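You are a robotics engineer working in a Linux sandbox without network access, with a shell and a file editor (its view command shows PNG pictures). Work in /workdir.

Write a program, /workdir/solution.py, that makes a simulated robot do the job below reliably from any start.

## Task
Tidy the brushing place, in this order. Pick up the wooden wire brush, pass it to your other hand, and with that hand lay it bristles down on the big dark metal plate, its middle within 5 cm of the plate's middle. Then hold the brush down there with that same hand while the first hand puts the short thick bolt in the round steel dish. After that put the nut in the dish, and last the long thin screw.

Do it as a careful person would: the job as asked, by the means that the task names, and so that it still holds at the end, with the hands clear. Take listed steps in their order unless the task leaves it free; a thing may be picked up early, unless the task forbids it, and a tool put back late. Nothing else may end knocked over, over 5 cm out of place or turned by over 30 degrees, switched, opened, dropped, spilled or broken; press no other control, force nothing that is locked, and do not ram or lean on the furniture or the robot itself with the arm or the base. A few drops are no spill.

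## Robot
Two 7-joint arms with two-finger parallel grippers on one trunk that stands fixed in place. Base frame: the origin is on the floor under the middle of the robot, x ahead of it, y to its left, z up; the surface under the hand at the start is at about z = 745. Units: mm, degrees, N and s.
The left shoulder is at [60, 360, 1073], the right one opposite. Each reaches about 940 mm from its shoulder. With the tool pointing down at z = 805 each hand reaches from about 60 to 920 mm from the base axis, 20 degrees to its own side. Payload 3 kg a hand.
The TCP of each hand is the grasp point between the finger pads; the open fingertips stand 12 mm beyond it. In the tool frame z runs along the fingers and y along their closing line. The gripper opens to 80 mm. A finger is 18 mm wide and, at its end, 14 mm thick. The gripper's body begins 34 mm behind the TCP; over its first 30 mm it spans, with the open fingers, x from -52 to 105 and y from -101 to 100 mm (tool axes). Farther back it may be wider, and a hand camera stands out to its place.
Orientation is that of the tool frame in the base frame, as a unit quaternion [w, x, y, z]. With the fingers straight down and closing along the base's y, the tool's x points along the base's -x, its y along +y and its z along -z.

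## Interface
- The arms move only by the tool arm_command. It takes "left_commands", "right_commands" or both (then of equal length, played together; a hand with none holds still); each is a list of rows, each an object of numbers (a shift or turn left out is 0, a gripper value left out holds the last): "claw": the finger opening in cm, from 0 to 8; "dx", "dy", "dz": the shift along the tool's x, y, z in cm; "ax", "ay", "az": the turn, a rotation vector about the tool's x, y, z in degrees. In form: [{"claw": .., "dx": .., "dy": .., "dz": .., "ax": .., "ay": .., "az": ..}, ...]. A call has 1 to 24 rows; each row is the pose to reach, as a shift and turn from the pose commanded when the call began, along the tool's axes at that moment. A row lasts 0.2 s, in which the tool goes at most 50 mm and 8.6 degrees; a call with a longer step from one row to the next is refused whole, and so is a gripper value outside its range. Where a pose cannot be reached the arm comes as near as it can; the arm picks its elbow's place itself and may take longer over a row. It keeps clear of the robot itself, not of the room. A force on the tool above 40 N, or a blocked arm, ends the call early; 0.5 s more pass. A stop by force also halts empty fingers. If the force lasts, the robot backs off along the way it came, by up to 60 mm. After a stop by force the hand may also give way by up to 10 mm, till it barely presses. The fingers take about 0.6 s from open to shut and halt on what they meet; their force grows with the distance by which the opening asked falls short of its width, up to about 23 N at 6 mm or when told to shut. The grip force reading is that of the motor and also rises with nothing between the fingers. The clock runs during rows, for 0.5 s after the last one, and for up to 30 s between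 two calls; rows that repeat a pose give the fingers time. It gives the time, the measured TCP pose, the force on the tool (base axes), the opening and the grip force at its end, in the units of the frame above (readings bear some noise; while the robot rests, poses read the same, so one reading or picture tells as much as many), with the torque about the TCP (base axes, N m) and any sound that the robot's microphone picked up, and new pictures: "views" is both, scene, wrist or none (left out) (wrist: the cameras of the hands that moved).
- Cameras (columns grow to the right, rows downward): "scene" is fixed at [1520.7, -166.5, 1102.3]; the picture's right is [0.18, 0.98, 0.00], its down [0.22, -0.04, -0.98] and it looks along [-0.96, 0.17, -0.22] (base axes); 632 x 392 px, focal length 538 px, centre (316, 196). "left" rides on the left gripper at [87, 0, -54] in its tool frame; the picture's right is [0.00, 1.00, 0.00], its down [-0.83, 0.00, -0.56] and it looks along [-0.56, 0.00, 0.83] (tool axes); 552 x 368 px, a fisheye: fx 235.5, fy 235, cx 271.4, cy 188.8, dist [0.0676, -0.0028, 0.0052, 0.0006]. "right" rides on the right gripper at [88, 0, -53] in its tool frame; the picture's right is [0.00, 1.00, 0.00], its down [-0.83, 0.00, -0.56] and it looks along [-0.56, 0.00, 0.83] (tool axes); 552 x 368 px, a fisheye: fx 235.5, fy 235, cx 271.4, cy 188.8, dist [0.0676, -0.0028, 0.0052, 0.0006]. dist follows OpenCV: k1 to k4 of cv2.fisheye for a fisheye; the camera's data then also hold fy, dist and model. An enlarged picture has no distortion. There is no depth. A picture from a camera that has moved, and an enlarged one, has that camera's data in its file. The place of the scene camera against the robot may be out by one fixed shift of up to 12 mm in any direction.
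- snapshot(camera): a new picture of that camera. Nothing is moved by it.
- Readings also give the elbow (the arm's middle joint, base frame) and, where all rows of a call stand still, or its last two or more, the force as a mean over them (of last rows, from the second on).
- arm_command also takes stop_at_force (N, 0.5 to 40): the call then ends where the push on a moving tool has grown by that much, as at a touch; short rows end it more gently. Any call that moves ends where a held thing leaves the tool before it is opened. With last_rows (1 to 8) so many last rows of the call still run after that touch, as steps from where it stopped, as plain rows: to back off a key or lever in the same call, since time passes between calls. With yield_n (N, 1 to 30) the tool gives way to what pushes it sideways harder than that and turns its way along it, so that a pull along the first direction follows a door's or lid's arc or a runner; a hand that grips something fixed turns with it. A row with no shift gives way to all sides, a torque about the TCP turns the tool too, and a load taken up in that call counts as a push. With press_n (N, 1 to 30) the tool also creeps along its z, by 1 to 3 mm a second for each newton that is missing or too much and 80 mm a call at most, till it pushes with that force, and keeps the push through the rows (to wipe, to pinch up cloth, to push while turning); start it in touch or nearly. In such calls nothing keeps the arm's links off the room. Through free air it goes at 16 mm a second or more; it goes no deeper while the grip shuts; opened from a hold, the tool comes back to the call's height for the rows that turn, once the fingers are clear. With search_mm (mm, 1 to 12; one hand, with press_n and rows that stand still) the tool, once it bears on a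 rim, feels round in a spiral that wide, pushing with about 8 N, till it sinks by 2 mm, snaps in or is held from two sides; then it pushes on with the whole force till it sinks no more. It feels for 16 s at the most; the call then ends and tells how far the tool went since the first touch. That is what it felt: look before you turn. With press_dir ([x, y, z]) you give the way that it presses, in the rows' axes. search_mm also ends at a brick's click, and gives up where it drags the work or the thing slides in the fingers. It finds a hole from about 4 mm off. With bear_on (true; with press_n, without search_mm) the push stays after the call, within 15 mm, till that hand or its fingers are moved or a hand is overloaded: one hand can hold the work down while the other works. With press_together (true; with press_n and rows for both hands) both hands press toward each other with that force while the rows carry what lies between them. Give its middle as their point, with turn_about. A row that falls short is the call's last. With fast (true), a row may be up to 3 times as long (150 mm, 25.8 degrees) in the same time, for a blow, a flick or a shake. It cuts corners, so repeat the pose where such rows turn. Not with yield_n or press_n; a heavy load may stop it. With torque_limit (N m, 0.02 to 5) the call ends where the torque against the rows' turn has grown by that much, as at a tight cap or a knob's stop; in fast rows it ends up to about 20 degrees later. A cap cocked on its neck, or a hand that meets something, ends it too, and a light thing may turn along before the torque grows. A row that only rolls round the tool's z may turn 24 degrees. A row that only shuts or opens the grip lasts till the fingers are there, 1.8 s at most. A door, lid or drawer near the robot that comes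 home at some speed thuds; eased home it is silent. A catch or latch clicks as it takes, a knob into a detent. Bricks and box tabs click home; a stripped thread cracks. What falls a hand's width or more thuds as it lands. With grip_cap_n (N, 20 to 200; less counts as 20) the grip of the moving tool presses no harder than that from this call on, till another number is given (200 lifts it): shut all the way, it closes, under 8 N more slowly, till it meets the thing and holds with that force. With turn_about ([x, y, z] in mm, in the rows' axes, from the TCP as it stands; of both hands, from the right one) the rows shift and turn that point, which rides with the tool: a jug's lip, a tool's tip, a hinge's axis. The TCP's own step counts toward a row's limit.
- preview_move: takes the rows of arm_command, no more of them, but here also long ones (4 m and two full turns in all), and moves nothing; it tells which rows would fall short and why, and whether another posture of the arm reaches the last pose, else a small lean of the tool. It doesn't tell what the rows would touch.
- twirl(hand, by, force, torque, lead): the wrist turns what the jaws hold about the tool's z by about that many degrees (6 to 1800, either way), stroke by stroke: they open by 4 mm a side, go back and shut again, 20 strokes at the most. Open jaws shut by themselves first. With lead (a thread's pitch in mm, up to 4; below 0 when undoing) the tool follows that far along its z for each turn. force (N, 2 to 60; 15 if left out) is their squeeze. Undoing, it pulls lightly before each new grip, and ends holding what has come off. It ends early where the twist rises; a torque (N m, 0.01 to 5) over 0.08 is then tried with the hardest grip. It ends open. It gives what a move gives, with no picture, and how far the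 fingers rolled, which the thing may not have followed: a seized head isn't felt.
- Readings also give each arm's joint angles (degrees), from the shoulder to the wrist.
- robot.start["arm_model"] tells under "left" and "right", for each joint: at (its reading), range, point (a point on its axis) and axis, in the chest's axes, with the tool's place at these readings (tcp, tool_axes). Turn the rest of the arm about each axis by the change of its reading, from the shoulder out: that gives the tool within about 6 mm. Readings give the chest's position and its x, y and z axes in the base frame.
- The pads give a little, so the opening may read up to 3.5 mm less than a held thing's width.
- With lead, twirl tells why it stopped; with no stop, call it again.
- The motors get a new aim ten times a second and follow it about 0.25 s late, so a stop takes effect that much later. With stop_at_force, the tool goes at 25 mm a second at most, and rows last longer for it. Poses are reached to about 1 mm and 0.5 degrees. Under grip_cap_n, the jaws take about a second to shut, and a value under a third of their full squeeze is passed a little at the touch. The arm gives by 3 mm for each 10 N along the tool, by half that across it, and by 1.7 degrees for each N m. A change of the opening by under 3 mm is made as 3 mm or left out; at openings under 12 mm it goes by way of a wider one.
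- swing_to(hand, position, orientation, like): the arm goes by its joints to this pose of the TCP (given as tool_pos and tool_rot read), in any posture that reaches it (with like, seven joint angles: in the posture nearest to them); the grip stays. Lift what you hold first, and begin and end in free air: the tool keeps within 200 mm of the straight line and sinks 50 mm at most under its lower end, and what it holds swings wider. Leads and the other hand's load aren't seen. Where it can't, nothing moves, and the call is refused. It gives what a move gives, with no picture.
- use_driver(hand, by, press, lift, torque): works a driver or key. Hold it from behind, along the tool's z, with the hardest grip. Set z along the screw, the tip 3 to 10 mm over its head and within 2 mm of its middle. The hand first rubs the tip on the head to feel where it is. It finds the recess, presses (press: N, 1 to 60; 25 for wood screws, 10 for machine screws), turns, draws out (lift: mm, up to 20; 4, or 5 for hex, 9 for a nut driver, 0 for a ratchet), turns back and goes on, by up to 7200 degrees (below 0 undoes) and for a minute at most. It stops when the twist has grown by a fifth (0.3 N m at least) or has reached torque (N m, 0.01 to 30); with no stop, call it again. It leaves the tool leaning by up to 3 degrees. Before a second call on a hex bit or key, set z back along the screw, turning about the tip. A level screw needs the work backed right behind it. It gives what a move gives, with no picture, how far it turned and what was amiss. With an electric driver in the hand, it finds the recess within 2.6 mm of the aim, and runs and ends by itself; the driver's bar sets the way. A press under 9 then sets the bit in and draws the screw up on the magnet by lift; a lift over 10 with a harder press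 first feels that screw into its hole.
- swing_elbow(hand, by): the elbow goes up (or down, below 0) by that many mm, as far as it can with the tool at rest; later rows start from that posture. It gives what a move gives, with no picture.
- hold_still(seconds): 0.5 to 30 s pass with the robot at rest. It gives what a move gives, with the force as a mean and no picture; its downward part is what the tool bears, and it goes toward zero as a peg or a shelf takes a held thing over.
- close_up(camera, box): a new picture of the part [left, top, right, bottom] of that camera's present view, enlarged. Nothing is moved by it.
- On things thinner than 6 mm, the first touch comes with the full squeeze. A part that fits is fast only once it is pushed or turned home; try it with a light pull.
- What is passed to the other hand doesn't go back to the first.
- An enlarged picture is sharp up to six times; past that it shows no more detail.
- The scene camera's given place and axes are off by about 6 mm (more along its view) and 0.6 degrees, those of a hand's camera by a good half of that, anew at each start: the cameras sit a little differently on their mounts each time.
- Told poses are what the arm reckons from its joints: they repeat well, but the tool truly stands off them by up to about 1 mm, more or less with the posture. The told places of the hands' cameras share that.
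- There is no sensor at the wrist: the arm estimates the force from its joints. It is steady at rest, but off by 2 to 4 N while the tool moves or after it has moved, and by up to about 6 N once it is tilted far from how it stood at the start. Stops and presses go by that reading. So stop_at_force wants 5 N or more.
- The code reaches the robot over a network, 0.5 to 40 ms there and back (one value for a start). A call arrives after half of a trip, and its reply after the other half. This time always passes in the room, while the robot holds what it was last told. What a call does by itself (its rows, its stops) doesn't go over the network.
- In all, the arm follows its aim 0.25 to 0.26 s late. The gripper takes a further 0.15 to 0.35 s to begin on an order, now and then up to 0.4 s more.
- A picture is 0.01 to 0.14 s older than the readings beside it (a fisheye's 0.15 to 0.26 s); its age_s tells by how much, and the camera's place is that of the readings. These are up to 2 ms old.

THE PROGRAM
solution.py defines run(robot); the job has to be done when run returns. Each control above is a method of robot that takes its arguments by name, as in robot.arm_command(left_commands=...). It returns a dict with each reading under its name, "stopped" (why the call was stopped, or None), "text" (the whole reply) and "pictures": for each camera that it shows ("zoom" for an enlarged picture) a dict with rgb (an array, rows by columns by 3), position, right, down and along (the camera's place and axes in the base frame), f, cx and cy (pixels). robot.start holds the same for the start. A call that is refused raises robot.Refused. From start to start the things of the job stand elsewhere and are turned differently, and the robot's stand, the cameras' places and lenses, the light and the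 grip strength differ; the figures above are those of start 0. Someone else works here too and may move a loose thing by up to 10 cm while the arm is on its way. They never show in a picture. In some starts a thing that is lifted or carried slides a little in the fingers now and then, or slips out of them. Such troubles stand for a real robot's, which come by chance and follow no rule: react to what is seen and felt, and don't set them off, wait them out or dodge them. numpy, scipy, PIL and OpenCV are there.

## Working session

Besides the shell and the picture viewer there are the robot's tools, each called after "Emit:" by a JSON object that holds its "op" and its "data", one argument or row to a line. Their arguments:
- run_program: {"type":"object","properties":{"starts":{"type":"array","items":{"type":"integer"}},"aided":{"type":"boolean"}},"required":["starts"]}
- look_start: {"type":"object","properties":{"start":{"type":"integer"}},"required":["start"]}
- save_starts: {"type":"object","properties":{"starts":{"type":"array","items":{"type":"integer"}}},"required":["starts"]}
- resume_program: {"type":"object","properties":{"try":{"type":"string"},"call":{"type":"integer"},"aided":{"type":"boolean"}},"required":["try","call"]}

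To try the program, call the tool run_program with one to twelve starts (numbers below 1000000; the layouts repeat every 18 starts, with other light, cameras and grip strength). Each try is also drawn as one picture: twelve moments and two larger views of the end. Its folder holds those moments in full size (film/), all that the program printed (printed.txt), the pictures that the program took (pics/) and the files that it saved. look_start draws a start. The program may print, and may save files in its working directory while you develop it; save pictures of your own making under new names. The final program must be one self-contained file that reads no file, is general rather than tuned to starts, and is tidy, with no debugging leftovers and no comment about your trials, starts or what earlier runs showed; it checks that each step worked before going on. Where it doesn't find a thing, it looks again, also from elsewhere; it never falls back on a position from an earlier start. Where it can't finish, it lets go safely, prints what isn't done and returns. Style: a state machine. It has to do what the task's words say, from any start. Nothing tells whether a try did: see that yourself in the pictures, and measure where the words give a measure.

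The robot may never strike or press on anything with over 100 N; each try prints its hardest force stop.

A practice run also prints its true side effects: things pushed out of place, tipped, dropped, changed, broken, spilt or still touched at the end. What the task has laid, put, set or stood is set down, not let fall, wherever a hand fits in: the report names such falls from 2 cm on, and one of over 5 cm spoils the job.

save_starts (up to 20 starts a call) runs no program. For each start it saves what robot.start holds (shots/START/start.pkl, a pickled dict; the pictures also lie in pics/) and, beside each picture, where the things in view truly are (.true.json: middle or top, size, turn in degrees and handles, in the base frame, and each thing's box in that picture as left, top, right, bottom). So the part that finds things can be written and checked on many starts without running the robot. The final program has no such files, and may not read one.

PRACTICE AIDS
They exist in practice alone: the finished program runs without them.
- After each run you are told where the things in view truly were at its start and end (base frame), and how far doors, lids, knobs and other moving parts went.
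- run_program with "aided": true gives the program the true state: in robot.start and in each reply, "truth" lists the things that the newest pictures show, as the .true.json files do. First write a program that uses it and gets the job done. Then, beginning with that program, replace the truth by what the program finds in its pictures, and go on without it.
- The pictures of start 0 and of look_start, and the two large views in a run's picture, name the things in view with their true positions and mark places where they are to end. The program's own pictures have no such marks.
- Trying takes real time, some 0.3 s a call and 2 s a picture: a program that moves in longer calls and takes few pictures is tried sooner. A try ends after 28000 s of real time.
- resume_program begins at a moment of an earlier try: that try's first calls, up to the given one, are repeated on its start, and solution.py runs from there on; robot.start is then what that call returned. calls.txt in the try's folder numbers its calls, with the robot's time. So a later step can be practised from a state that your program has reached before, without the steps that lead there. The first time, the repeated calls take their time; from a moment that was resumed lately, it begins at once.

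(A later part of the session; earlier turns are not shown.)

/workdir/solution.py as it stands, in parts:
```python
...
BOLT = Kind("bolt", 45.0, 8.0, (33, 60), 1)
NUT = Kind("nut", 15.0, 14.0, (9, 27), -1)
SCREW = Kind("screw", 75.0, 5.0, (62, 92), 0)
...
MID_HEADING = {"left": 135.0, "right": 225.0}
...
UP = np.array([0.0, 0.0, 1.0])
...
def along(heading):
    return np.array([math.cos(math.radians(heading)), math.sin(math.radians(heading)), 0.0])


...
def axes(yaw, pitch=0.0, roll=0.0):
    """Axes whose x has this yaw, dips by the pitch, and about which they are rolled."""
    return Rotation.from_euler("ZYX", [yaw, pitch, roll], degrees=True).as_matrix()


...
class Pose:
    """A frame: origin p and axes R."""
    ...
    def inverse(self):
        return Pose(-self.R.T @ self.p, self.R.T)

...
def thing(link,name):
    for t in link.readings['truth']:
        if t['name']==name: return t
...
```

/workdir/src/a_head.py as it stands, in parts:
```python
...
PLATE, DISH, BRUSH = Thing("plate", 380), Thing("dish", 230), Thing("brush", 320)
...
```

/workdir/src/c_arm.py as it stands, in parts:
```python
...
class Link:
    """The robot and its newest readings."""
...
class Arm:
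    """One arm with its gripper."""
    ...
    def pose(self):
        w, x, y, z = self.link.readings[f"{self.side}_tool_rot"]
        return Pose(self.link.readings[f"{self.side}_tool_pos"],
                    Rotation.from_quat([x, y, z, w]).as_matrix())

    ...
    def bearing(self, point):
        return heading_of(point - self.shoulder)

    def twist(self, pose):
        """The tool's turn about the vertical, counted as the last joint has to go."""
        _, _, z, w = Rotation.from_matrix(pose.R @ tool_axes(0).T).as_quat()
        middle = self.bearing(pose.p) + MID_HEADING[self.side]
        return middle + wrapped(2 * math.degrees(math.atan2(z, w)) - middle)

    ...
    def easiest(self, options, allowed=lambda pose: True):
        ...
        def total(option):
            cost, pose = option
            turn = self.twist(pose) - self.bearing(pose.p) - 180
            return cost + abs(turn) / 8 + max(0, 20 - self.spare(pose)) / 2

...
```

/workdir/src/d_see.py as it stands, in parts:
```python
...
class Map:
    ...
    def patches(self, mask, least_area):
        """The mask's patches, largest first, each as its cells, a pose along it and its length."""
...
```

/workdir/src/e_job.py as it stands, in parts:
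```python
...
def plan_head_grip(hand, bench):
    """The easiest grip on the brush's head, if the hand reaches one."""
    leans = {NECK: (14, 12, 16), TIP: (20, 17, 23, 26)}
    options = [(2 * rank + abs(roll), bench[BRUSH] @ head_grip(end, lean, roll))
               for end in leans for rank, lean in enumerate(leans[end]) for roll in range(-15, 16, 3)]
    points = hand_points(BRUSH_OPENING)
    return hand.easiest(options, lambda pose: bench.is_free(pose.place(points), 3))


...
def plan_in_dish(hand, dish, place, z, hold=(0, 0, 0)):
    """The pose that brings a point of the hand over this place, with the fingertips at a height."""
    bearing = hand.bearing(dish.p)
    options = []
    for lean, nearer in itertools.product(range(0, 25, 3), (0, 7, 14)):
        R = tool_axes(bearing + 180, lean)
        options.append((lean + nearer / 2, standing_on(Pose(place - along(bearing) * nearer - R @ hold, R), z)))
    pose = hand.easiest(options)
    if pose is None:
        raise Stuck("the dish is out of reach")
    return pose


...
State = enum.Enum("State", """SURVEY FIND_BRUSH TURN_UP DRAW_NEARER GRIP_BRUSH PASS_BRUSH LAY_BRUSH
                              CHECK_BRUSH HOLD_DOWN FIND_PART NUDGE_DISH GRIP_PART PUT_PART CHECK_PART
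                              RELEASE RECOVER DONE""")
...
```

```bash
        hand.move(*rolling, step=12, turn=4)
        hand.command([{"claw": opening / 10} for opening in range(24, 81, 8)])
        aside = hand.pose.R[:, 2] * [-30, -30, 0]
        hand.move(*sinking, sinking[-1].shifted(aside), sinking[-1].shifted(aside + 90 * UP), step=8, turn=3)
        return State.FIND_BRUSH

    def draw_nearer(self):
        """Pull the brush by its handle to where the arm has more room."""
        hand = self.brush_hand
        grip = hand.easiest(handle_grips(self.bench, range(0, 36, 5)))
        if grip is None:
            raise Stuck("the brush is out of reach")
        handle = self.bench[BRUSH].place([HANDLE, 0, 0])
        pull = at_height(hand.shoulder + along(hand.bearing(PASS_PLACE)) * 550 - handle, 0)
        grip = self.approach_brush(hand, grip)
        self.shut_on(hand, grip, 9, 27)
        hand.move(grip.shifted(normalized(pull) * 80 + UP * 3), step=8)
        hand.set_opening(BRUSH_OPENING)
        self.bench[BRUSH] = self.bench[BRUSH].shifted(hand.pose.p - grip.p)
        return State.FIND_BRUSH

    def grip_brush(self):
        hand = self.brush_hand
        grip = plan_head_grip(hand, self.bench)
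        if grip is None:
            return State.DRAW_NEARER
        self.shut_on(hand, self.approach_brush(hand, grip), HEAD_WIDTH - 5, HEAD_WIDTH + 4)
        self.hold, hand.picked_at = self.bench[BRUSH].inverse() @ hand.pose, hand.pose
        return State.LAY_BRUSH if self.passed else State.PASS_BRUSH

    def pass_brush(self):
        """Hold the brush across in front of the robot; the other hand takes the head's free end."""
        giver, taker = self.first, self.second
        held, free = (NECK, TIP) if self.hold.p[0] < BALANCE else (TIP, NECK)
        across = Pose(PASS_PLACE, axes(giver.outward - head_grip(held).heading))
        self.carry_brush(giver, across @ Pose([-(NECK + TIP) / 2, 0, 0], LEVEL))

        beside = self.bench[BRUSH].place([free, 0, 100]) - [110, 0, 0]
        taker.travel(Pose(beside, tool_axes(taker.outward)), FULL_OPENING)
        brush = find_held_brush(taker.view(), self.bench[BRUSH], held, free)
        if brush is None or not giver.holding:
            raise Trouble(f"the brush is not seen in the {giver.side} hand")
        grip = brush @ head_grip(free)
        taker.move(grip.backed(60), opening=BRUSH_OPENING)
        self.shut_on(taker, grip, HEAD_WIDTH - 5, HEAD_WIDTH + 4)

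        self.passed, self.hold, taker.picked_at = True, brush.inverse() @ taker.pose, None
        giver.set_opening(BRUSH_OPENING)
        giver.move(giver.pose.backed(60), step=15)
        giver.park()
        if not taker.holding:
            raise Trouble(f"the {taker.side} hand lost the brush")
        return State.LAY_BRUSH

    def lay_brush(self):
        hand = self.second
        contact = plan_lay(hand, self.bench, self.hold)
        if contact is None:
            raise Stuck("the plate is out of reach")
        self.carry_brush(hand, contact @ self.hold.inverse())
        above = hand.touch(contact, early=9, late=12)
        if above is None or above > 20 or not hand.holding:
            raise Trouble("the brush did not meet the plate")
        hand.set_opening(BRUSH_OPENING)
        hand.move(hand.pose.backed(50), step=15)
        self.laid = True
        return State.CHECK_BRUSH

    def check_brush(self):
        plate, brush = self.locate(self.second, PLATE), self.locate(self.second, BRUSH)
        if brush.R[2, 2] < 0.98 or level_distance(brush.p, plate.p) > CENTRED:
            print("The brush does not stand in the plate's middle.")
            return State.FIND_BRUSH
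        if BOLT in self.parts_left:
            return State.HOLD_DOWN
        self.second.park()
        return State.FIND_PART if self.parts_left else State.DONE

    def hold_down(self):
        hand = self.second
        contact = plan_press(hand, self.bench[BRUSH])
        if contact is None:
            return State.FIND_BRUSH
        contact = self.approach_brush(hand, contact)
        hand.move(contact.shifted(UP * 20), opening=0)
        hand.set_opening(0)
        above = hand.touch(contact, early=5, late=6)
        if above is None or above > 8:
            raise Trouble("the fingers did not meet the brush's back")
        self.pressing = True
        self.keep_pressing()
        return State.FIND_PART

    def keep_pressing(self):
        """See to it that the brush is pressed down, if this is the time for that."""
        hand = self.second
        if self.pressing and hand.upward_force < HOLD_N - 4:
            hand.command([{}] * 5, press_n=HOLD_N, press_dir=(-UP @ hand.pose.R).tolist(), bear_on=True)
            if hand.upward_force < HOLD_N / 2 or hand.pose.p[2] < self.bench[BRUSH].p[2] + 8:
                self.pressing = False
                raise Trouble("the brush is not held down")

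    def release(self):
        self.pressing = False
        self.second.move(self.second.pose.shifted(UP * 30), step=8)
        self.second.park()
        return State.FIND_PART

    # ---- the small parts

    def find_part(self):
        hand, part = self.first, self.parts_left[0]
        if self.contents is None:
            self.contents = self.look_in_dish()
        self.locate(hand, part)
        return State.GRIP_PART

    def look_in_dish(self):
        dish = self.locate(self.first, DISH)
        return dish_contents(self.first.last_view, dish)

    def nudge_dish(self):
        """Push the dish from within, a little way off a part that lies under its rim."""
        hand, dish, part = self.first, self.bench[DISH], self.parts_left[0]
        away = normalized(at_height(dish.p - self.bench[part].p, 0))
        room = 44 - level_distance(dish.p, self.dish_home)
        if level_distance(dish.p, self.bench[part].p) > DISH_RADIUS + 50 or room < 10:
            raise Stuck(f"the {part.name} cannot be gripped where it lies")
        end = plan_in_dish(hand, dish, dish.p + away * (55 + min(room, 30)), DISH_RIM_Z - 12)
        start = Pose(at_height(dish.p + away * 30, end.p[2]), end.R)
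        hand.travel(start.raised_to(TRAVEL_Z), opening=0)
        hand.move(start, end, step=6, stop_at_force=TOUCH_N + 5)
        hand.move(end.shifted(-15 * away), step=8)
        self.contents = None
        return State.FIND_PART

    def grip_part(self):
        hand, part = self.first, self.parts_left[0]
        place, pinch = self.bench[part], plan_pinch(hand, self.bench, part)
        if pinch is None:
            return State.NUDGE_DISH
        hand.travel(pinch.shifted(UP * 40), opening=45)
        seen = spot(part, hand.view(), self.bench)
        if seen is None or level_distance(seen.p, place.p) > 10:
            raise Trouble(f"the {part.name} is no longer where it was seen")
        pinch = plan_pinch(hand, self.bench, part) or pinch
        self.keep_pressing()
        hand.move(pinch.shifted(UP * 20), opening=part.thickness + 16)
        above = hand.touch(pinch, early=3, late=5)
        if above is None or above > 4:
            raise Trouble(f"the fingers did not reach the bench beside the {part.name}")
        hand.move(hand.pose.shifted(UP))
        hand.set_opening(0)
        if not (hand.holding and abs(hand.opening - part.thickness) < 4):
            hand.set_opening(hand.opening + 16)
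            raise Trouble(f"the {part.name} was missed")
        self.hold, hand.picked_at = seen.inverse() @ hand.pose, hand.pose
        return State.PUT_PART

    def put_part(self):
        hand, part = self.first, self.parts_left[0]
        try:
            hand.carry(standing_on(hand.pose, DISH_RIM_Z + 8))
            for _ in range(3):
                dish = self.bench[DISH]
                place = dish.p + along(hand.bearing(dish.p) + 90) * 28 * part.dish_side
                contact = plan_in_dish(hand, dish, place, DISH_FLOOR_Z, self.hold.inverse().p)
                hand.carry(standing_on(contact, DISH_RIM_Z + 8))
                seen = find_dish(hand.view(), self.bench)
                if seen and level_distance(seen.p, dish.p) < 10:
                    break
                self.locate(hand, DISH)
            self.keep_pressing()
            above = hand.touch(contact, early=7, late=6)
            if above is None or above > 16:
                raise Trouble("the fingers did not reach the dish's floor")
        finally:
            self.bench[part] = Pose(at_height(hand.pose.p, BENCH_Z), LEVEL)
        hand.set_opening(hand.opening + 10)
        hand.move(hand.pose.shifted(UP * 30), step=10)
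        return State.CHECK_PART

    def check_part(self):
        """The part is in the dish once the dish shows something black that it did not show before."""
        before, self.contents = self.contents, self.look_in_dish()
        if before is None or (self.contents & ~grown(before, 3)).sum() < 50:
            return State.FIND_PART
        self.bench.pop(self.parts_left.pop(0))
        if self.pressing:
            return State.RELEASE
        return State.FIND_PART if self.parts_left else State.CHECK_BRUSH

    def recover(self):
        """Let go, and take the job up again where it stands."""
        self.let_go()
        if self.dish_home is None:
            return State.SURVEY
        if not self.laid:
            return State.FIND_BRUSH
        if not self.parts_left or BOLT in self.parts_left and not self.pressing:
            return State.CHECK_BRUSH
        return State.CHECK_PART


def run(robot):
    job = Job(robot)
    try:
        job.run()
    except Stuck as reason:
        job.pressing = False
        with contextlib.suppress(Trouble):
            job.let_go()
            job.first.park()
            job.second.park()
        print(f"Stopped because {reason}. Not done: {', '.join(job.not_done()) or 'the last check'}.")
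    else:
        print("The brush stands on the plate; the bolt, the nut and the screw lie in the dish.")
EOF
python3 - <<'EOF'
a=open('/workdir/src/a_head.py').read()
a=a.replace("import collections\n","import collections\nimport contextlib\n"); open('/workdir/src/a_head.py','w').write(a)
c=open('/workdir/src/c_arm.py').read()
c=c.replace('''        self.outward = math.copysign(90.0, self.shoulder[1])
''','''        self.outward = math.copysign(90.0, self.shoulder[1])
        self.picked_at = None
''')
c=c.rstrip('\n')+'''

    def put_back(self):
        """Set the load down where it was picked up, or else right here."""
        if self.picked_at is not None:
            above = self.picked_at.raised_to(max(self.pose.p[2], self.picked_at.p[2]))
            self.follow(self.path([self.pose.raised_to(above.p[2] + 20), above.shifted(UP * 20)], 25, 6))
        self.follow(self.path([standing_on(self.pose, BENCH_Z - 3)], 3, 2), stop_at_force=TOUCH_N)
'''
open('/workdir/src/c_arm.py','w').write(c)
s=open('/workdir/src/d_see.py').read()
s=s.replace("        self.picked_at = None\n",""); open('/workdir/src/d_see.py','w').write(s)
EOF
cat > /tmp/t8.py <<'EOF'
exec(open('/workdir/dev/lib.py').read())
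import time
names={PLATE:'cast plate',DISH:'steel parts dish',BRUSH:'wire brush',BOLT:'short bolt',NUT:'steel nut',SCREW:'75 mm screw'}
R,L=Arm.__new__(Arm),Arm.__new__(Arm)
for a,side in((R,'right'),(L,'left')): a.side=side;a.shoulder=SHOULDERS[side];a.outward=math.copysign(90,a.shoulder[1])
def truth_bench(s):
    th={}
    for k in (s,s+18,s+36): th={**shot(k)[1],**th}
    b=Bench()
    for t,n in names.items():
        if n in th: b[t]=Pose(th[n]['centre'],axes(th[n]['yaw']))
    b[BRUSH]=b[BRUSH].raised_to(778); b[PLATE]=b[PLATE].raised_to(PLATE_Z); return b
def ang(p): 
    e=Rotation.from_matrix(p.R@np.diag([1,-1,-1.])).as_euler('ZYX',degrees=True); return e.round().astype(int)
if __name__=='__main__':
  for s in range(18):
    b=truth_bench(s); t=time.time()
    g=plan_head_grip(R,b); h=b[BRUSH].inverse()@g; free=TIP if h.p[0]<50 else NECK
    out=f'{s:2d} grip s{h.p[0]:.0f} {ang(g)} sp{R.spare(g):.0f}'
    for fr in (free,NECK+TIP-free):
        hold=head_grip(fr); c=plan_lay(L,b,hold)
        if c is None: out+=' | NO LAY'; continue
        br=c@hold.inverse(); pr=plan_press(L,br)
        out+=f' | lay{fr:.0f} h{ang(c)[0]} off{level_distance(br.p,b[PLATE].p):.0f} sp{L.spare(c):.0f} press s{br.inverse().place(pr.p)[0]:.0f} {ang(pr)[:2]} sp{L.spare(pr):.0f} dbolt{level_distance(pr.p,b[BOLT].p):.0f}'
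    for part in PARTS:
        p=plan_pinch(R,b,part) if part in b else None; out+=f' | {ang(p)[:2] if p else None}'
    d=plan_in_dish(R,b[DISH],b[DISH].p,DISH_FLOOR_Z); out+=f' | dish {ang(d)[1]} {level_distance(d.p,b[DISH].p):.0f} sp{R.spare(d):.0f}'
    print(out,f'{time.time()-t:.1f}s')
EOF
python3 /tmp/t8.py
```

```text
 0 grip s11 [-158   14    0] sp93 | lay101 h90 off0 sp90 press s60 [-90   0] sp25 dbolt520 | lay11 h90 off0 sp104 press s60 [90  0] sp109 dbolt402 | [-90   0] | [-175    0] | [-90   0] | dish 0 0 sp90 0.2s
 1 grip s101 [-124   20    0] sp84 | lay11 h90 off0 sp118 press s60 [90  0] sp124 dbolt424 | lay101 h90 off0 sp105 press s60 [90  0] sp110 dbolt542 | [-90   0] | [175   0] | [-90   0] | dish 0 0 sp76 0.2s
 2 grip s101 [-168   20    0] sp91 | lay11 h90 off0 sp124 press s60 [90  0] sp129 dbolt340 | lay101 h90 off0 sp110 press s60 [90  0] sp115 dbolt456 | [-90   0] | [-170    0] | [-90   0] | dish 24 7 sp1 0.2s
 3 grip s101 [-171   20    0] sp92 | lay11 h90 off0 sp122 press s60 [90  0] sp127 dbolt336 | lay101 h90 off0 sp109 press s60 [90  0] sp114 dbolt456 | [-90   0] | [-142    0] | [-90   0] | dish 0 0 sp105 0.2s
 4 grip s11 [180  15 -16] sp0 | lay101 h90 off0 sp106 press s60 [90  0] sp111 dbolt536 | lay11 h90 off0 sp118 press s60 [90  0] sp124 dbolt417 | [-90   0] | [-157    0] | [-90   0] | dish 3 0 sp15 0.2s
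 5 grip s11 [-175   14    0] sp36 | lay101 h90 off0 sp95 press s60 [-90   0] sp20 dbolt531 | lay11 h90 off0 sp108 press s60 [90  0] sp113 dbolt412 | [-90   0] | [-149    0] | [-90   0] | dish 0 0 sp39 0.1s
 6 grip s101 [-165   20    0] sp109 | lay11 h90 off0 sp112 press s60 [90  0] sp117 dbolt458 | lay101 h90 off0 sp101 press s60 [90  0] sp105 dbolt578 | [-90   0] | [-151    0] | [-90   0] | dish 0 0 sp73 0.2s
 7 grip s11 [170  14   0] sp74 | lay101 h90 off0 sp111 press s60 [90  0] sp116 dbolt499 | lay11 h90 off0 sp125 press s60 [90  0] sp130 dbolt382 | [-90   0] | [169   0] | [-90   0] | dish 12 0 sp19 0.2s
 8 grip s11 [169  14   0] sp63 | lay101 h110 off0 sp32 press s61 [110   6] sp1 dbolt407 | lay11 h160 off10 sp2 press s25 [160  24] sp16 dbolt371 | [-90   0] | [-158    0] | [-90   0] | dish 0 0 sp34 0.2s
 9 grip s11 [180  14   0] sp79 | lay101 h90 off0 sp101 press s60 [90  0] sp105 dbolt531 | lay11 h90 off0 sp113 press s60 [90  0] sp119 dbolt412 | [-90   0] | [-151    0] | [-90   0] | dish 0 0 sp105 0.2s
10 grip s11 [162  15 -16] sp3 | lay101 h90 off0 sp99 press s60 [90  0] sp104 dbolt546 | lay11 h90 off0 sp111 press s60 [90  0] sp116 dbolt427 | [-90   0] | [174   0] | [-90   0] | dish 0 0 sp59 0.2s
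11 grip s101 [-141   20    0] sp114 | lay11 h90 off0 sp115 press s60 [90  0] sp122 dbolt459 | lay101 h90 off0 sp101 press s60 [90  0] sp106 dbolt578 | [-90   0] | [-162    0] | [-90   0] | dish 0 0 sp16 0.2s
12 grip s11 [180  14   0] sp77 | lay101 h90 off0 sp116 press s60 [90  0] sp120 dbolt381 | lay11 h90 off0 sp126 press s60 [90  0] sp131 dbolt263 | [-90   0] | [-176    0] | [-90   0] | dish 0 0 sp69 0.2s
13 grip s101 [174  20   0] sp71 | lay11 h90 off0 sp105 press s60 [90  0] sp111 dbolt432 | lay101 h90 off0 sp93 press s60 [-90   0] sp23 dbolt551 | [-90   0] | [177   0] | [-90   0] | dish 0 0 sp42 0.2s
14 grip s101 [166  20   0] sp59 | lay11 h90 off0 sp112 press s60 [90  0] sp117 dbolt412 | lay101 h90 off0 sp101 press s60 [90  0] sp105 dbolt531 | [-90   0] | [169   0] | [-90   0] | dish 0 0 sp105 0.2s
15 grip s11 [180  14   0] sp77 | lay101 h90 off0 sp105 press s60 [90  0] sp108 dbolt443 | lay11 h90 off0 sp115 press s60 [90  0] sp120 dbolt323 | [-90   0] | [-161    0] | [-90   0] | dish 3 0 sp15 0.2s
16 grip s101 [-159   20    0] sp98 | lay11 h90 off0 sp122 press s60 [90  0] sp127 dbolt354 | lay101 h90 off0 sp112 press s60 [90  0] sp116 dbolt474 | [-90   0] | [-169    0] | [-90   0] | dish 3 0 sp19 0.2s
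17 grip s11 [179  14   0] sp77 | lay101 h90 off0 sp111 press s60 [90  0] sp116 dbolt509 | lay11 h90 off0 sp124 press s60 [90  0] sp130 dbolt393 | [-90   0] | [164   0] | [-90   0] | dish 0 0 sp37 0.2s
```

```bash
cd /workdir && python3 - <<'EOF'
c=open('src/c_arm.py').read()
c=c.replace("turn = self.twist(pose) - self.bearing(pose.p) - 180\n","turn = self.twist(pose) - self.bearing(pose.p) - (180 + MID_HEADING[self.side]) / 2\n")
open('src/c_arm.py','w').write(c)
e=open('src/e_job.py').read()
e=e.replace("for roll in range(-15, 16, 3)]","for roll in range(-12, 13, 3)]")
e=e.replace("itertools.product(range(0, 25, 3), (0, 7, 14))","itertools.product(range(0, 31, 3), (0, 7, 14, 20))").replace("(lean + nearer / 2,","(lean + nearer / 4,")
open('src/e_job.py','w').write(e)
EOF
cat > dev/tail.py <<'EOF'


# ======== development logging
DEBUG={}
_LOG=open('log.txt','w')
np.set_printoptions(precision=1,suppress=True,linewidth=200)
def log(*a): _LOG.write(' '.join(str(x) for x in a)+'\n'); _LOG.flush()
NAMES={PLATE:'cast plate',DISH:'steel parts dish',BRUSH:'wire brush',BOLT:'short bolt',NUT:'steel nut',SCREW:'75 mm screw'}
TRUTH={}; LINK=[]
def true_brush():
    t=TRUTH['wire brush']; c=np.array(t['centre']); h=np.array(t['handles'][0]); d=c-h
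    if t['tilt']<45:
        pitch=math.degrees(math.asin(np.clip((h[2]-c[2]-13)/76,-1,1))); R=axes(t['yaw'],pitch,0)
    else:
        u=along(t['yaw']); R=axes(t['yaw'],0,np.sign(d@np.cross(UP,u))*t['tilt'])
    return Pose(c+13*R[:,2],R)
def err(thing,p):
    t=TRUTH.get(NAMES[thing])
    if p is None: return 'NONE'
    s=f'{p.p} {p.angles}'
    if t is None: return s
    if thing is BRUSH:
        e=true_brush().inverse()@p; return s+f' ERR {e.p} {e.angles} tilt {t["tilt"]}'
    return s+f' ERR {(p.p-t["centre"])[:2]}'
_call=Link.call
def call(self,control,**kw):
    r=_call(self,control,**kw); LINK[:]=[self]
    for t in r.get('truth',[]): TRUTH[t['name']]=t
    if r.get('stopped'): log('     stop:',r['stopped'][:90],'F',r['left_wrist_force'],r['right_wrist_force'])
    if r.get('sound'): log('     sound:',r['sound'])
    return r
Link.call=call
_spot=spot
def spot(thing,view,bench):
    DEBUG.clear(); p=_spot(thing,view,bench); x=''
    if 'grey' in DEBUG: x=f'{DEBUG["grey"]:.2f}'
    if 'brush' in DEBUG: x=f'{DEBUG["brush"][0]:.2f} {sorted(DEBUG["brush"][1])[::-1][:2]}'
    log('   spot',thing.name,err(thing,p),x); return p
def wrap(name,thing,key):
    f=globals()[name]
    def g(*a):
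        p=f(*a); d=DEBUG.get(key); log('  ',name,err(thing,p),round(float(d[0] if isinstance(d,tuple) else d or 0),2)); return p
    globals()[name]=g
wrap('find_brush_near',BRUSH,'near'); wrap('find_held_brush',BRUSH,'held'); wrap('find_dish',DISH,'grey')
_dc=dish_contents
def dish_contents(v,d):
    m=_dc(v,d); log('   contents',m.sum(),[int(c.sum()) for c,_,_ in DEBUG['contents'].patches(m,10)]); return m
_touch=Arm.touch
def touch(self,*a,**k):
    r=_touch(self,*a,**k); log('   touch',self.side,None if r is None else round(r,1),self.pose.p,'w',self.opening); return r
Arm.touch=touch
def wrap_state(name):
    f=getattr(Job,name)
    def g(self):
        r=self.first.link.readings; log(f"{r['t']:.0f}s",name.upper(),'wR',r['right_grip_width'],'wL',r['left_grip_width'],'FL',r['left_wrist_force'],'brush',*( [TRUTH['wire brush'][k] for k in('centre','yaw','tilt')] if 'wire brush' in TRUTH else []))
        try: return f(self)
        except (Trouble,Stuck) as e: log('  !!',type(e).__name__,e); raise
    setattr(Job,name,g)
for _s in State:
    if _s is not State.DONE: wrap_state(_s.name.lower())
_run=run
def run(robot):
    for t in robot.start.get('truth',[]): TRUTH[t['name']]=t
    _run(robot)
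EOF
cat > dev/build.sh <<'EOF'
#!/bin/bash
# build.sh [dev files...]: with no argument the final program
cd /workdir
if [ $# -eq 0 ]; then cat src/[a-e]_*.py | grep -v 'DEBUG\[' > solution.py; else cat src/[a-e]_*.py "$@" > solution.py; fi
python3 -m py_compile solution.py && wc -l solution.py
EOF
chmod +x dev/build.sh; dev/build.sh dev/tail.py
```

```text
1217 solution.py
```

Emit:
{"op": "run_program", "data": {
  "starts": [0,3],
  "aided": true
}}

```text
start 0: the program ran to its end; ended at 260 s after 188 calls; force stops 0; side effects: none; picture: runs/011_start0/film.png
truly, at the start (base frame, mm): wire brush middle [671.0, 36.0, 765.0], turned 22.0 degrees; cast plate middle [539.0, 383.0, 753.0], turned 103.0 degrees; short bolt middle [622.0, -70.0, 750.0], turned -90.0 degrees; steel parts dish middle [748.0, -241.0, 766.0], turned 138.0 degrees; steel nut middle [408.0, -300.0, 748.0], turned 65.0 degrees; 75 mm screw middle [538.0, -130.0, 749.0], turned -90.0 degrees
truly, at the end (base frame, mm): wire brush middle [540.0, 376.0, 781.0], turned 90.0 degrees; cast plate middle [539.0, 383.0, 753.0], turned 103.0 degrees; short bolt middle [744.0, -215.0, 764.0], turned -79.0 degrees; steel parts dish middle [748.0, -241.0, 766.0], turned 138.0 degrees; steel nut middle [754.0, -270.0, 762.0], turned 69.0 degrees; 75 mm screw middle [748.0, -242.0, 763.0], turned -80.0 degrees
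HOLD_DOWN: the fingers did not meet the brush's back
The brush does not stand in the plate's middle.
HOLD_DOWN: the fingers did not meet the brush's back
The brush stands on the plate; the bolt, the nut and the screw lie in the dish.

start 3: the program ran to its end; ended at 201 s after 144 calls; force stops 1, the hardest at 40 N; side effects: none; picture: runs/011_start3/film.png
truly, at the start (base frame, mm): wire brush middle [789.0, -88.0, 765.0], turned -171.0 degrees; cast plate middle [534.0, 224.0, 753.0], turned -101.0 degrees; short bolt middle [572.0, -170.0, 750.0], turned -90.0 degrees; steel parts dish middle [592.0, -410.0, 766.0], turned -15.0 degrees; steel nut middle [392.0, -86.0, 748.0], turned 83.0 degrees; 75 mm screw middle [488.0, -230.0, 749.0], turned -90.0 degrees
truly, at the end (base frame, mm): wire brush middle [531.0, 217.0, 781.0], turned -89.0 degrees; cast plate middle [534.0, 224.0, 753.0], turned -101.0 degrees; short bolt middle [594.0, -383.0, 764.0], turned -95.0 degrees; steel parts dish middle [592.0, -410.0, 766.0], turned -15.0 degrees; steel nut middle [592.0, -438.0, 762.0], turned 21.0 degrees; 75 mm screw middle [488.0, -230.0, 749.0], turned -90.0 degrees; grease brush middle [800.0, 430.0, 753.0], turned -90.0 degrees
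Stopped because the nut was not found. Not done: putting the nut in the dish, putting the screw in the dish.
```

```bash
cd /workdir && cut -c1-190 runs/011_start0/log.txt; echo; cut -c1-190 runs/011_start3/log.txt
```

```text
0s SURVEY wR 79.9 wL 79.9 FL [0.0, 0.0, 0.0] brush [671.0, 36.0, 765.0] 22.0 0
   spot plate NONE 0.50
   spot plate [537.5 381.5 761. ] [102.   0.   0.] ERR [-1.5 -1.5] 0.63
   find_dish [ 745.8 -240.1  787. ] [0. 0. 0.] ERR [-2.2  0.9] 0.96
   spot dish [ 745.8 -240.1  787. ] [0. 0. 0.] ERR [-2.2  0.9] 0.96
   find_dish [ 745.8 -240.5  787. ] [0. 0. 0.] ERR [-2.2  0.5] 0.97
   spot dish [ 745.8 -240.5  787. ] [0. 0. 0.] ERR [-2.2  0.5] 0.97
   spot brush [668.4  32.9 778. ] [21.5  0.   0. ] ERR [-3.6 -1.9  0. ] [-0.5  0.   0. ] tilt 0 0.92 [7859, 6121]
   spot brush [665.5  36.5 778. ] [23.1  0.   0. ] ERR [-4.9  2.6  0. ] [1.1 0.  0. ] tilt 0 0.91 [7779, 5632]
   spot bolt [620.7 -69.6 749. ] [178.3   0.    0. ] ERR [-1.3  0.4] 
   spot bolt [621.1 -69.8 749. ] [-178.    0.    0.] ERR [-0.9  0.2] 
   spot plate [538.5 381.5 761. ] [102.   0.   0.] ERR [-0.5 -1.5] 0.89
   find_dish [ 745.9 -241.1  787. ] [0. 0. 0.] ERR [-2.1 -0.1] 0.97
   spot dish [ 745.9 -241.1  787. ] [0. 0. 0.] ERR [-2.1 -0.1] 0.97
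15s FIND_BRUSH wR 79.9 wL 79.9 FL [0.3, -0.3, -0.4] brush [671.0, 36.0, 765.0] 22.0 0
   spot brush [669.4  35.5 778. ] [22.3  0.   0. ] ERR [-1.6  0.1  0. ] [0.3 0.  0. ] tilt 0 0.97 [6669, 4613]
   spot bolt [621.8 -69.5 749. ] [-179.8    0.     0. ] ERR [-0.2  0.5] 
21s GRIP_BRUSH wR 79.9 wL 79.9 FL [0.1, -0.1, -0.4] brush [671.0, 36.0, 765.0] 22.0 0
   find_brush_near [673.4  37.  778. ] [22.2  0.   0. ] ERR [ 2.6 -0.   0. ] [0.2 0.  0. ] tilt 0 0.94
29s PASS_BRUSH wR 29.9 wL 79.9 FL [0.7, -0.2, 2.4] brush [672.0, 35.0, 765.0] 22.0 0
   find_held_brush [600.3 -58.4 812. ] [90.   1.9  0.1] ERR [ 0.5 -0.3 -9. ] [0.  0.3 0.1] tilt 2 0.94
48s LAY_BRUSH wR 55.8 wL 29.9 FL [-0.1, 0.1, 1.2] brush [600.0, -59.0, 807.0] 90.0 2
     stop: stopped in row 20 (left hand): the force on the tool changed by as much as was asked; the  F [0.4, 0.1, 0.3] [0.2, 0.7, -0.7]
   touch left -7.8 [538.6 482.6 786.1] w 29.9
59s CHECK_BRUSH wR 55.8 wL 56.1 FL [-0.1, -0.4, -0.8] brush [539.0, 381.0, 781.0] 90.0 0
   spot plate [536.3 380.9 761. ] [102.   0.   0.] ERR [-2.7 -2.1] 0.84
   spot brush [536.7 380.5 794. ] [90.4  0.   0. ] ERR [-0.5  2.3  0. ] [0.4 0.  0. ] tilt 0 0.94 [7648, 5623]
66s HOLD_DOWN wR 55.8 wL 79.9 FL [1.7, -2.3, -0.4] brush [539.0, 381.0, 781.0] 90.0 0
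   find_brush_near [537.7 382.8 794. ] [90.  0.  0.] ERR [1.8 1.3 0. ] [0. 0. 0.] tilt 0 0.95
   touch left None [538.3 442.3 806.6] w 0.0
  !! Trouble the fingers did not meet the brush's back
76s RECOVER wR 55.8 wL 0.0 FL [-0.3, -1.6, -0.2] brush [490.0, 420.0, 781.0] 88.0 0
79s CHECK_BRUSH wR 55.8 wL 16.0 FL [1.3, -0.3, 0.0] brush [490.0, 420.0, 781.0] 88.0 0
   spot plate [539.5 380.8 761. ] [102.   0.   0.] ERR [ 0.5 -2.2] 0.84
   spot brush [488.1 418.5 794. ] [87.8  0.   0. ] ERR [-1.5  1.8  0. ] [-0.2  0.   0. ] tilt 0 0.97 [7497, 5340]
   spot brush [487.4 418.6 794. ] [88.2  0.   0. ] ERR [-1.4  2.5  0. ] [0.2 0.  0. ] tilt 0 0.93 [7698, 5846]
88s FIND_BRUSH wR 55.8 wL 79.9 FL [0.1, -1.5, 1.4] brush [490.0, 420.0, 781.0] 88.0 0
   spot brush [486.9 419.  794. ] [88.2  0.   0. ] ERR [-1.1  3.   0. ] [0.2 0.  0. ] tilt 0 0.92 [7692, 5836]
   spot bolt [620.3 -69.7 749. ] [-178.    0.    0.] ERR [-1.7  0.3] 
91s GRIP_BRUSH wR 55.8 wL 79.9 FL [0.6, -2.0, 1.4] brush [490.0, 420.0, 781.0] 88.0 0
   find_brush_near [490.1 424.8 794. ] [88.3  0.   0. ] ERR [4.8 0.1 0. ] [0.3 0.  0. ] tilt 0 0.91
100s LAY_BRUSH wR 55.8 wL 29.6 FL [-0.5, 0.8, -0.3] brush [490.0, 420.0, 781.0] 88.0 0
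     stop: stopped in row 14 (left hand): the force on the tool changed by as much as was asked; the  F [-0.3, -1.9, 0.2] [0.5, -0.1, 2.1]
   touch left -0.2 [539.4 482.2 793.9] w 29.6
108s CHECK_BRUSH wR 55.8 wL 55.8 FL [0.1, 0.3, -0.3] brush [539.0, 376.0, 781.0] 90.0 0
   spot plate [538.7 380.7 761. ] [102.   0.   0.] ERR [-0.3 -2.3] 0.84
   spot brush [537.  375.8 794. ] [90.  0.  0.] ERR [-0.2  2.   0. ] [-0.  0.  0.] tilt 0 0.94 [7606, 5631]
115s HOLD_DOWN wR 55.8 wL 79.6 FL [0.7, -2.2, 1.8] brush [539.0, 376.0, 781.0] 90.0 0
   find_brush_near [538.8 377.6 794. ] [89.9  0.   0. ] ERR [1.6 0.2 0. ] [-0.1  0.   0. ] tilt 0 0.95
   touch left None [539.  438.1 809.2] w 0.0
  !! Trouble the fingers did not meet the brush's back
125s RECOVER wR 55.8 wL 0.0 FL [0.2, -1.7, 5.0] brush [539.0, 376.0, 781.0] 90.0 0
128s CHECK_BRUSH wR 55.8 wL 16.0 FL [-0.4, -0.4, -0.9] brush [539.0, 376.0, 781.0] 90.0 0
   spot plate [537.5 385.1 761. ] [102.   0.   0.] ERR [-1.5  2.1] 0.84
   spot brush [536.6 375.4 794. ] [90.3  0.   0. ] ERR [-0.6  2.4  0. ] [0.3 0.  0. ] tilt 0 0.93 [7682, 5760]
135s HOLD_DOWN wR 55.8 wL 79.6 FL [0.7, -0.9, -0.1] brush [539.0, 376.0, 781.0] 90.0 0
   find_brush_near [538.9 377.9 794. ] [90.  0.  0.] ERR [1.9 0.1 0. ] [0. 0. 0.] tilt 0 0.96
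     stop: stopped in row 13 (left hand): the force on the tool changed by as much as was asked; the  F [-0.1, 0.6, 1.2] [0.0, 0.8, -0.9]
   touch left -3.9 [539.2 437.9 809.1] w 0.0
147s FIND_PART wR 55.8 wL 0.0 FL [-2.0, -0.2, 12.9] brush [540.0, 376.0, 781.0] 90.0 0
   find_dish [ 747.1 -241.3  787. ] [0. 0. 0.] ERR [-0.9 -0.3] 0.98
   spot dish [ 747.1 -241.3  787. ] [0. 0. 0.] ERR [-0.9 -0.3] 0.98
   contents 0 []
   spot bolt [622.1 -70.  749. ] [179.   0.   0.] ERR [0.1 0. ] 
154s GRIP_PART wR 79.9 wL 0.0 FL [-2.0, -0.7, 12.1] brush [540.0, 376.0, 781.0] 90.0 0
   spot bolt [622.  -69.6 749. ] [-180.    0.    0.] ERR [0.  0.4] 
     stop: stopped in row 9 (right hand): the force on the tool changed by as much as was asked; the  F [-2.0, -0.6, 12.1] [-0.3, -0.8, 1.6]
   touch right 1.1 [621.7 -69.9 758.1] w 23.8
163s PUT_PART wR 6.1 wL 0.0 FL [-1.7, -0.8, 11.6] brush [540.0, 376.0, 781.0] 90.0 0
   find_dish [ 747.6 -240.2  787. ] [0. 0. 0.] ERR [-0.4  0.8] 0.74
     stop: stopped in row 13 (right hand): the force on the tool changed by as much as was asked; the F [-2.1, -0.6, 11.8] [1.2, -0.3, 1.3]
   touch right 3.3 [ 743.9 -213.4  774.3] w 6.1
173s CHECK_PART wR 16.0 wL 0.0 FL [-2.4, -0.6, 12.1] brush [540.0, 376.0, 781.0] 90.0 0
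   find_dish [ 746.3 -239.9  787. ] [0. 0. 0.] ERR [-1.7  1.1] 0.96
   spot dish [ 746.3 -239.9  787. ] [0. 0. 0.] ERR [-1.7  1.1] 0.96
   contents 141 [141]
176s RELEASE wR 79.9 wL 0.0 FL [-2.3, -0.6, 11.8] brush [540.0, 376.0, 781.0] 90.0 0
181s FIND_PART wR 79.9 wL 0.0 FL [1.2, -0.5, -0.4] brush [540.0, 376.0, 781.0] 90.0 0
   spot nut NONE 
   spot nut NONE 
   spot nut NONE 
   spot nut NONE 
   spot nut NONE 
   spot nut [ 407.3 -299.8  749. ] [130.6   0.    0. ] ERR [-0.7  0.2] 
   spot nut [ 407.2 -300.4  749. ] [-175.7    0.     0. ] ERR [-0.8 -0.4] 
203s GRIP_PART wR 79.9 wL 0.0 FL [1.1, -1.8, -0.3] brush [540.0, 376.0, 781.0] 90.0 0
   spot nut [ 407.8 -301.3  749. ] [-140.3    0.     0. ] ERR [-0.2 -1.3] 
     stop: stopped in row 8 (right hand): the force on the tool changed by as much as was asked; the  F [2.7, -2.2, 1.2] [-0.1, -1.3, 2.7]
   touch right 0.7 [ 406.6 -301.4  757.7] w 29.9
212s PUT_PART wR 13.6 wL 0.0 FL [2.6, -2.2, 1.2] brush [540.0, 376.0, 781.0] 90.0 0
   find_dish [ 746.4 -240.3  787. ] [0. 0. 0.] ERR [-1.6  0.7] 0.72
     stop: stopped in row 15 (right hand): the force on the tool changed by as much as was asked; the F [1.3, -0.9, -0.1] [0.9, 0.0, 0.7]
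   touch right 1.5 [ 752.2 -268.2  772.5] w 12.2
225s CHECK_PART wR 22.4 wL 0.0 FL [0.9, -0.8, 0.0] brush [540.0, 376.0, 781.0] 90.0 0
   find_dish [ 747.6 -241.6  787. ] [0. 0. 0.] ERR [-0.4 -0.6] 0.96
   spot dish [ 747.6 -241.6  787. ] [0. 0. 0.] ERR [-0.4 -0.6] 0.96
   contents 259 [137, 122]
227s FIND_PART wR 79.9 wL 0.0 FL [1.5, -2.1, -0.5] brush [540.0, 376.0, 781.0] 90.0 0
   spot screw [ 538.  -129.9  749. ] [179.5   0.    0. ] ERR [-0.   0.1] 
231s GRIP_PART wR 79.9 wL 0.0 FL [2.0, -1.2, -1.5] brush [540.0, 376.0, 781.0] 90.0 0
   spot screw [ 537.  -129.8  749. ] [179.6   0.    0. ] ERR [-1.   0.2] 
     stop: stopped in row 10 (right hand): the force on the tool changed by as much as was asked; the F [2.8, -0.2, 0.4] [0.1, 0.2, 1.6]
   touch right 0.8 [ 536.7 -129.9  757.8] w 21.1
240s PUT_PART wR 4.1 wL 0.0 FL [2.8, -0.5, 0.6] brush [540.0, 376.0, 781.0] 90.0 0
   find_dish [ 747.2 -240.5  787. ] [0. 0. 0.] ERR [-0.8  0.5] 0.73
     stop: stopped in row 16 (right hand): the force on the tool changed by as much as was asked; the F [0.9, 0.3, 0.5] [0.6, 0.5, 0.4]
   touch right 1.9 [ 748.2 -241.9  772.9] w 4.1
251s CHECK_PART wR 14.3 wL 0.0 FL [0.8, 0.2, 0.6] brush [540.0, 376.0, 781.0] 90.0 0
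   find_dish [ 748.3 -241.2  787. ] [0. 0. 0.] ERR [ 0.3 -0.2] 0.96
   spot dish [ 748.3 -241.2  787. ] [0. 0. 0.] ERR [ 0.3 -0.2] 0.96
   contents 350 [125, 111, 41, 32, 30]
253s CHECK_BRUSH wR 79.9 wL 0.0 FL [0.3, -0.8, 1.3] brush [540.0, 376.0, 781.0] 90.0 0
   spot plate [539.9 381.1 761. ] [102.   0.   0.] ERR [ 0.9 -1.9] 0.84
   spot brush [537.6 375.4 794. ] [90.3  0.   0. ] ERR [-0.6  2.4  0. ] [0.3 0.  0. ] tilt 0 0.93 [7690, 5770]

0s SURVEY wR 80.2 wL 80.2 FL [0.0, 0.0, 0.0] brush [789.0, -88.0, 765.0] -171.0 0
   spot plate NONE 0.50
   spot plate [535.1 221.7 761. ] [78.  0.  0.] ERR [ 1.1 -2.3] 0.66
   find_dish [ 588.5 -410.3  787. ] [0. 0. 0.] ERR [-3.5 -0.3] 0.98
   spot dish [ 588.5 -410.3  787. ] [0. 0. 0.] ERR [-3.5 -0.3] 0.98
   find_dish [ 588.4 -413.2  787. ] [0. 0. 0.] ERR [-3.6 -3.2] 0.6
   spot dish [ 588.4 -413.2  787. ] [0. 0. 0.] ERR [-3.6 -3.2] 0.60
   spot brush [781.3 -94.7 778. ] [-171.2    0.     0. ] ERR [8.6 5.4 0. ] [-0.2  0.   0. ] tilt 0 0.91 [5817, 3997]
   spot brush [781.7 -88.9 778. ] [-172.2    0.     0. ] ERR [ 7.3 -0.3  0. ] [-1.2  0.   0. ] tilt 0 0.91 [8164, 5722]
   spot bolt [ 569.8 -170.6  749. ] [178.1   0.    0. ] ERR [-2.2 -0.6] 
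   spot bolt [ 568.1 -172.7  749. ] [-177.9    0.     0. ] ERR [-3.9 -2.7] 
   spot plate [530.1 221.5 761. ] [78.  0.  0.] ERR [-3.9 -2.5] 0.97
   find_dish [ 590.3 -409.4  787. ] [0. 0. 0.] ERR [-1.7  0.6] 0.99
   spot dish [ 590.3 -409.4  787. ] [0. 0. 0.] ERR [-1.7  0.6] 0.99
15s FIND_BRUSH wR 80.2 wL 80.2 FL [2.6, 0.8, 2.6] brush [789.0, -88.0, 765.0] -171.0 0
   spot brush [786.  -88.7 778. ] [-171.1    0.     0. ] ERR [3.1 0.2 0. ] [-0.1  0.   0. ] tilt 0 0.98 [6829, 4759]
   spot bolt NONE 
20s GRIP_BRUSH wR 80.2 wL 80.2 FL [1.1, -0.9, 1.3] brush [789.0, -88.0, 765.0] -171.0 0
   find_brush_near [782.7 -89.5 778. ] [-171.9    0.     0. ] ERR [6.5 0.5 0. ] [-0.9  0.   0. ] tilt 0 0.9
28s PASS_BRUSH wR 29.6 wL 80.2 FL [1.2, -0.6, 3.3] brush [789.0, -88.0, 765.0] -172.0 0
   find_held_brush [599.7  63.6 814.2] [-90.1   2.3   0.1] ERR [-1.6  0.7 -5.8] [-0.1  2.3  0.1] tilt 0 0.94
48s LAY_BRUSH wR 55.5 wL 29.6 FL [-0.5, 0.6, 1.4] brush [600.0, 62.0, 806.0] -90.0 0
     stop: stopped in row 18 (left hand): the force on the tool changed by as much as was asked; the  F [0.7, 0.3, 2.7] [1.6, -0.3, -1.7]
   touch left -5.0 [530.6 210.5 788.2] w 29.6
57s CHECK_BRUSH wR 55.5 wL 55.9 FL [0.6, -0.3, 1.8] brush [530.0, 218.0, 781.0] -89.0 0
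   spot plate [531.3 223.9 761. ] [78.  0.  0.] ERR [-2.7 -0.1] 0.92
   spot brush [525.4 216.6 794. ] [-89.8   0.    0. ] ERR [ 1.3 -4.6  0. ] [-0.8  0.   0. ] tilt 0 0.95 [7612, 5768]
63s HOLD_DOWN wR 55.5 wL 79.8 FL [1.7, -1.4, 1.0] brush [530.0, 218.0, 781.0] -89.0 0
   find_brush_near [529.9 225.6 794. ] [-89.8   0.    0. ] ERR [-7.6  0.1  0. ] [-0.8  0.   0. ] tilt 0 0.94
     stop: stopped in row 13 (left hand): the force on the tool changed by as much as was asked; the  F [1.3, -0.4, 1.5] [1.7, -2.8, 0.4]
   touch left -3.6 [530.  166.  809.4] w 0.0
75s FIND_PART wR 55.5 wL 0.0 FL [0.5, 2.0, 9.8] brush [531.0, 218.0, 781.0] -89.0 0
   find_dish [ 590.  -410.4  787. ] [0. 0. 0.] ERR [-2.  -0.4] 0.98
   spot dish [ 590.  -410.4  787. ] [0. 0. 0.] ERR [-2.  -0.4] 0.98
   contents 0 []
   spot bolt [ 570.7 -169.8  749. ] [178.8   0.    0. ] ERR [-1.3  0.2] 
81s GRIP_PART wR 79.4 wL 0.0 FL [-2.3, -0.1, 12.8] brush [531.0, 217.0, 781.0] -89.0 0
   spot bolt [ 570.8 -169.6  749. ] [179.8   0.    0. ] ERR [-1.2  0.4] 
     stop: stopped in row 8 (right hand): the force on the tool changed by as much as was asked; the  F [-1.7, -0.3, 12.3] [1.8, -0.9, 0.1]
   touch right 0.4 [ 570.5 -169.7  757.4] w 23.6
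89s PUT_PART wR 6.1 wL 0.0 FL [-1.9, -0.3, 12.2] brush [531.0, 217.0, 781.0] -89.0 0
   find_dish NONE 0.5
   find_dish [ 589.5 -409.3  787. ] [0. 0. 0.] ERR [-2.5  0.7] 0.98
   spot dish [ 589.5 -409.3  787. ] [0. 0. 0.] ERR [-2.5  0.7] 0.98
   find_dish NONE 0.5
   find_dish [ 590. -410.  787.] [0. 0. 0.] ERR [-2. -0.] 0.99
   spot dish [ 590. -410.  787.] [0. 0. 0.] ERR [-2. -0.] 0.99
   find_dish NONE 0.5
   find_dish [ 591.3 -409.6  787. ] [0. 0. 0.] ERR [-0.7  0.4] 0.98
   spot dish [ 591.3 -409.6  787. ] [0. 0. 0.] ERR [-0.7  0.4] 0.98
     stop: stopped in row 20 (right hand): the force on the tool changed by as much as was asked; the F [-1.8, -0.3, 12.3] [1.9, -1.1, -0.7]
   touch right 0.9 [ 593.2 -382.4  771.9] w 6.1
121s CHECK_PART wR 16.0 wL 0.0 FL [-2.2, -0.3, 12.7] brush [531.0, 217.0, 781.0] -89.0 0
   find_dish [ 590.4 -409.5  787. ] [0. 0. 0.] ERR [-1.6  0.5] 0.99
   spot dish [ 590.4 -409.5  787. ] [0. 0. 0.] ERR [-1.6  0.5] 0.99
   contents 182 [182]
123s RELEASE wR 79.8 wL 0.0 FL [-2.1, -0.4, 12.5] brush [531.0, 217.0, 781.0] -89.0 0
128s FIND_PART wR 79.8 wL 0.0 FL [0.1, -1.5, 1.4] brush [531.0, 217.0, 781.0] -89.0 0
   spot nut [390.  -86.8 749. ] [55.8  0.   0. ] ERR [-2.  -0.8] 
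132s GRIP_PART wR 79.8 wL 0.0 FL [0.0, -1.3, -0.7] brush [531.0, 217.0, 781.0] -89.0 0
   spot nut [389.2 -88.2 749. ] [56.6  0.   0. ] ERR [-2.8 -2.2] 
     stop: stopped in row 9 (right hand): the force on the tool passed its limit at 40 N (the reading F [1.0, -0.6, 1.5] [2.0, -0.6, -1.0]
   touch right 0.5 [389.3 -87.8 757.5] w 30.0
142s PUT_PART wR 13.7 wL 0.0 FL [1.0, -0.6, 1.5] brush [531.0, 217.0, 781.0] -89.0 0
   find_dish [ 590.2 -410.5  787. ] [0. 0. 0.] ERR [-1.8 -0.5] 0.69
     stop: stopped in row 14 (right hand): the force on the tool changed by as much as was asked; the F [1.9, -1.7, -0.4] [1.5, -0.7, 0.6]
   touch right 1.2 [ 588.6 -437.8  772.2] w 13.7
153s CHECK_PART wR 23.6 wL 0.0 FL [2.0, -1.6, -0.2] brush [531.0, 217.0, 781.0] -89.0 0
   find_dish [ 590.2 -410.6  787. ] [0. 0. 0.] ERR [-1.8 -0.6] 0.97
   spot dish [ 590.2 -410.6  787. ] [0. 0. 0.] ERR [-1.8 -0.6] 0.97
   contents 175 [170]
157s FIND_PART wR 79.4 wL 0.0 FL [0.1, -1.4, 0.1] brush [531.0, 217.0, 781.0] -89.0 0
   spot nut NONE 
   spot nut NONE 
   spot nut NONE 
   spot nut NONE 
   spot nut NONE 
   spot nut NONE 
   spot nut NONE 
   spot nut NONE 
   spot nut NONE 
   spot nut NONE 
   spot nut NONE 
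  !! Stuck the nut was not found
```

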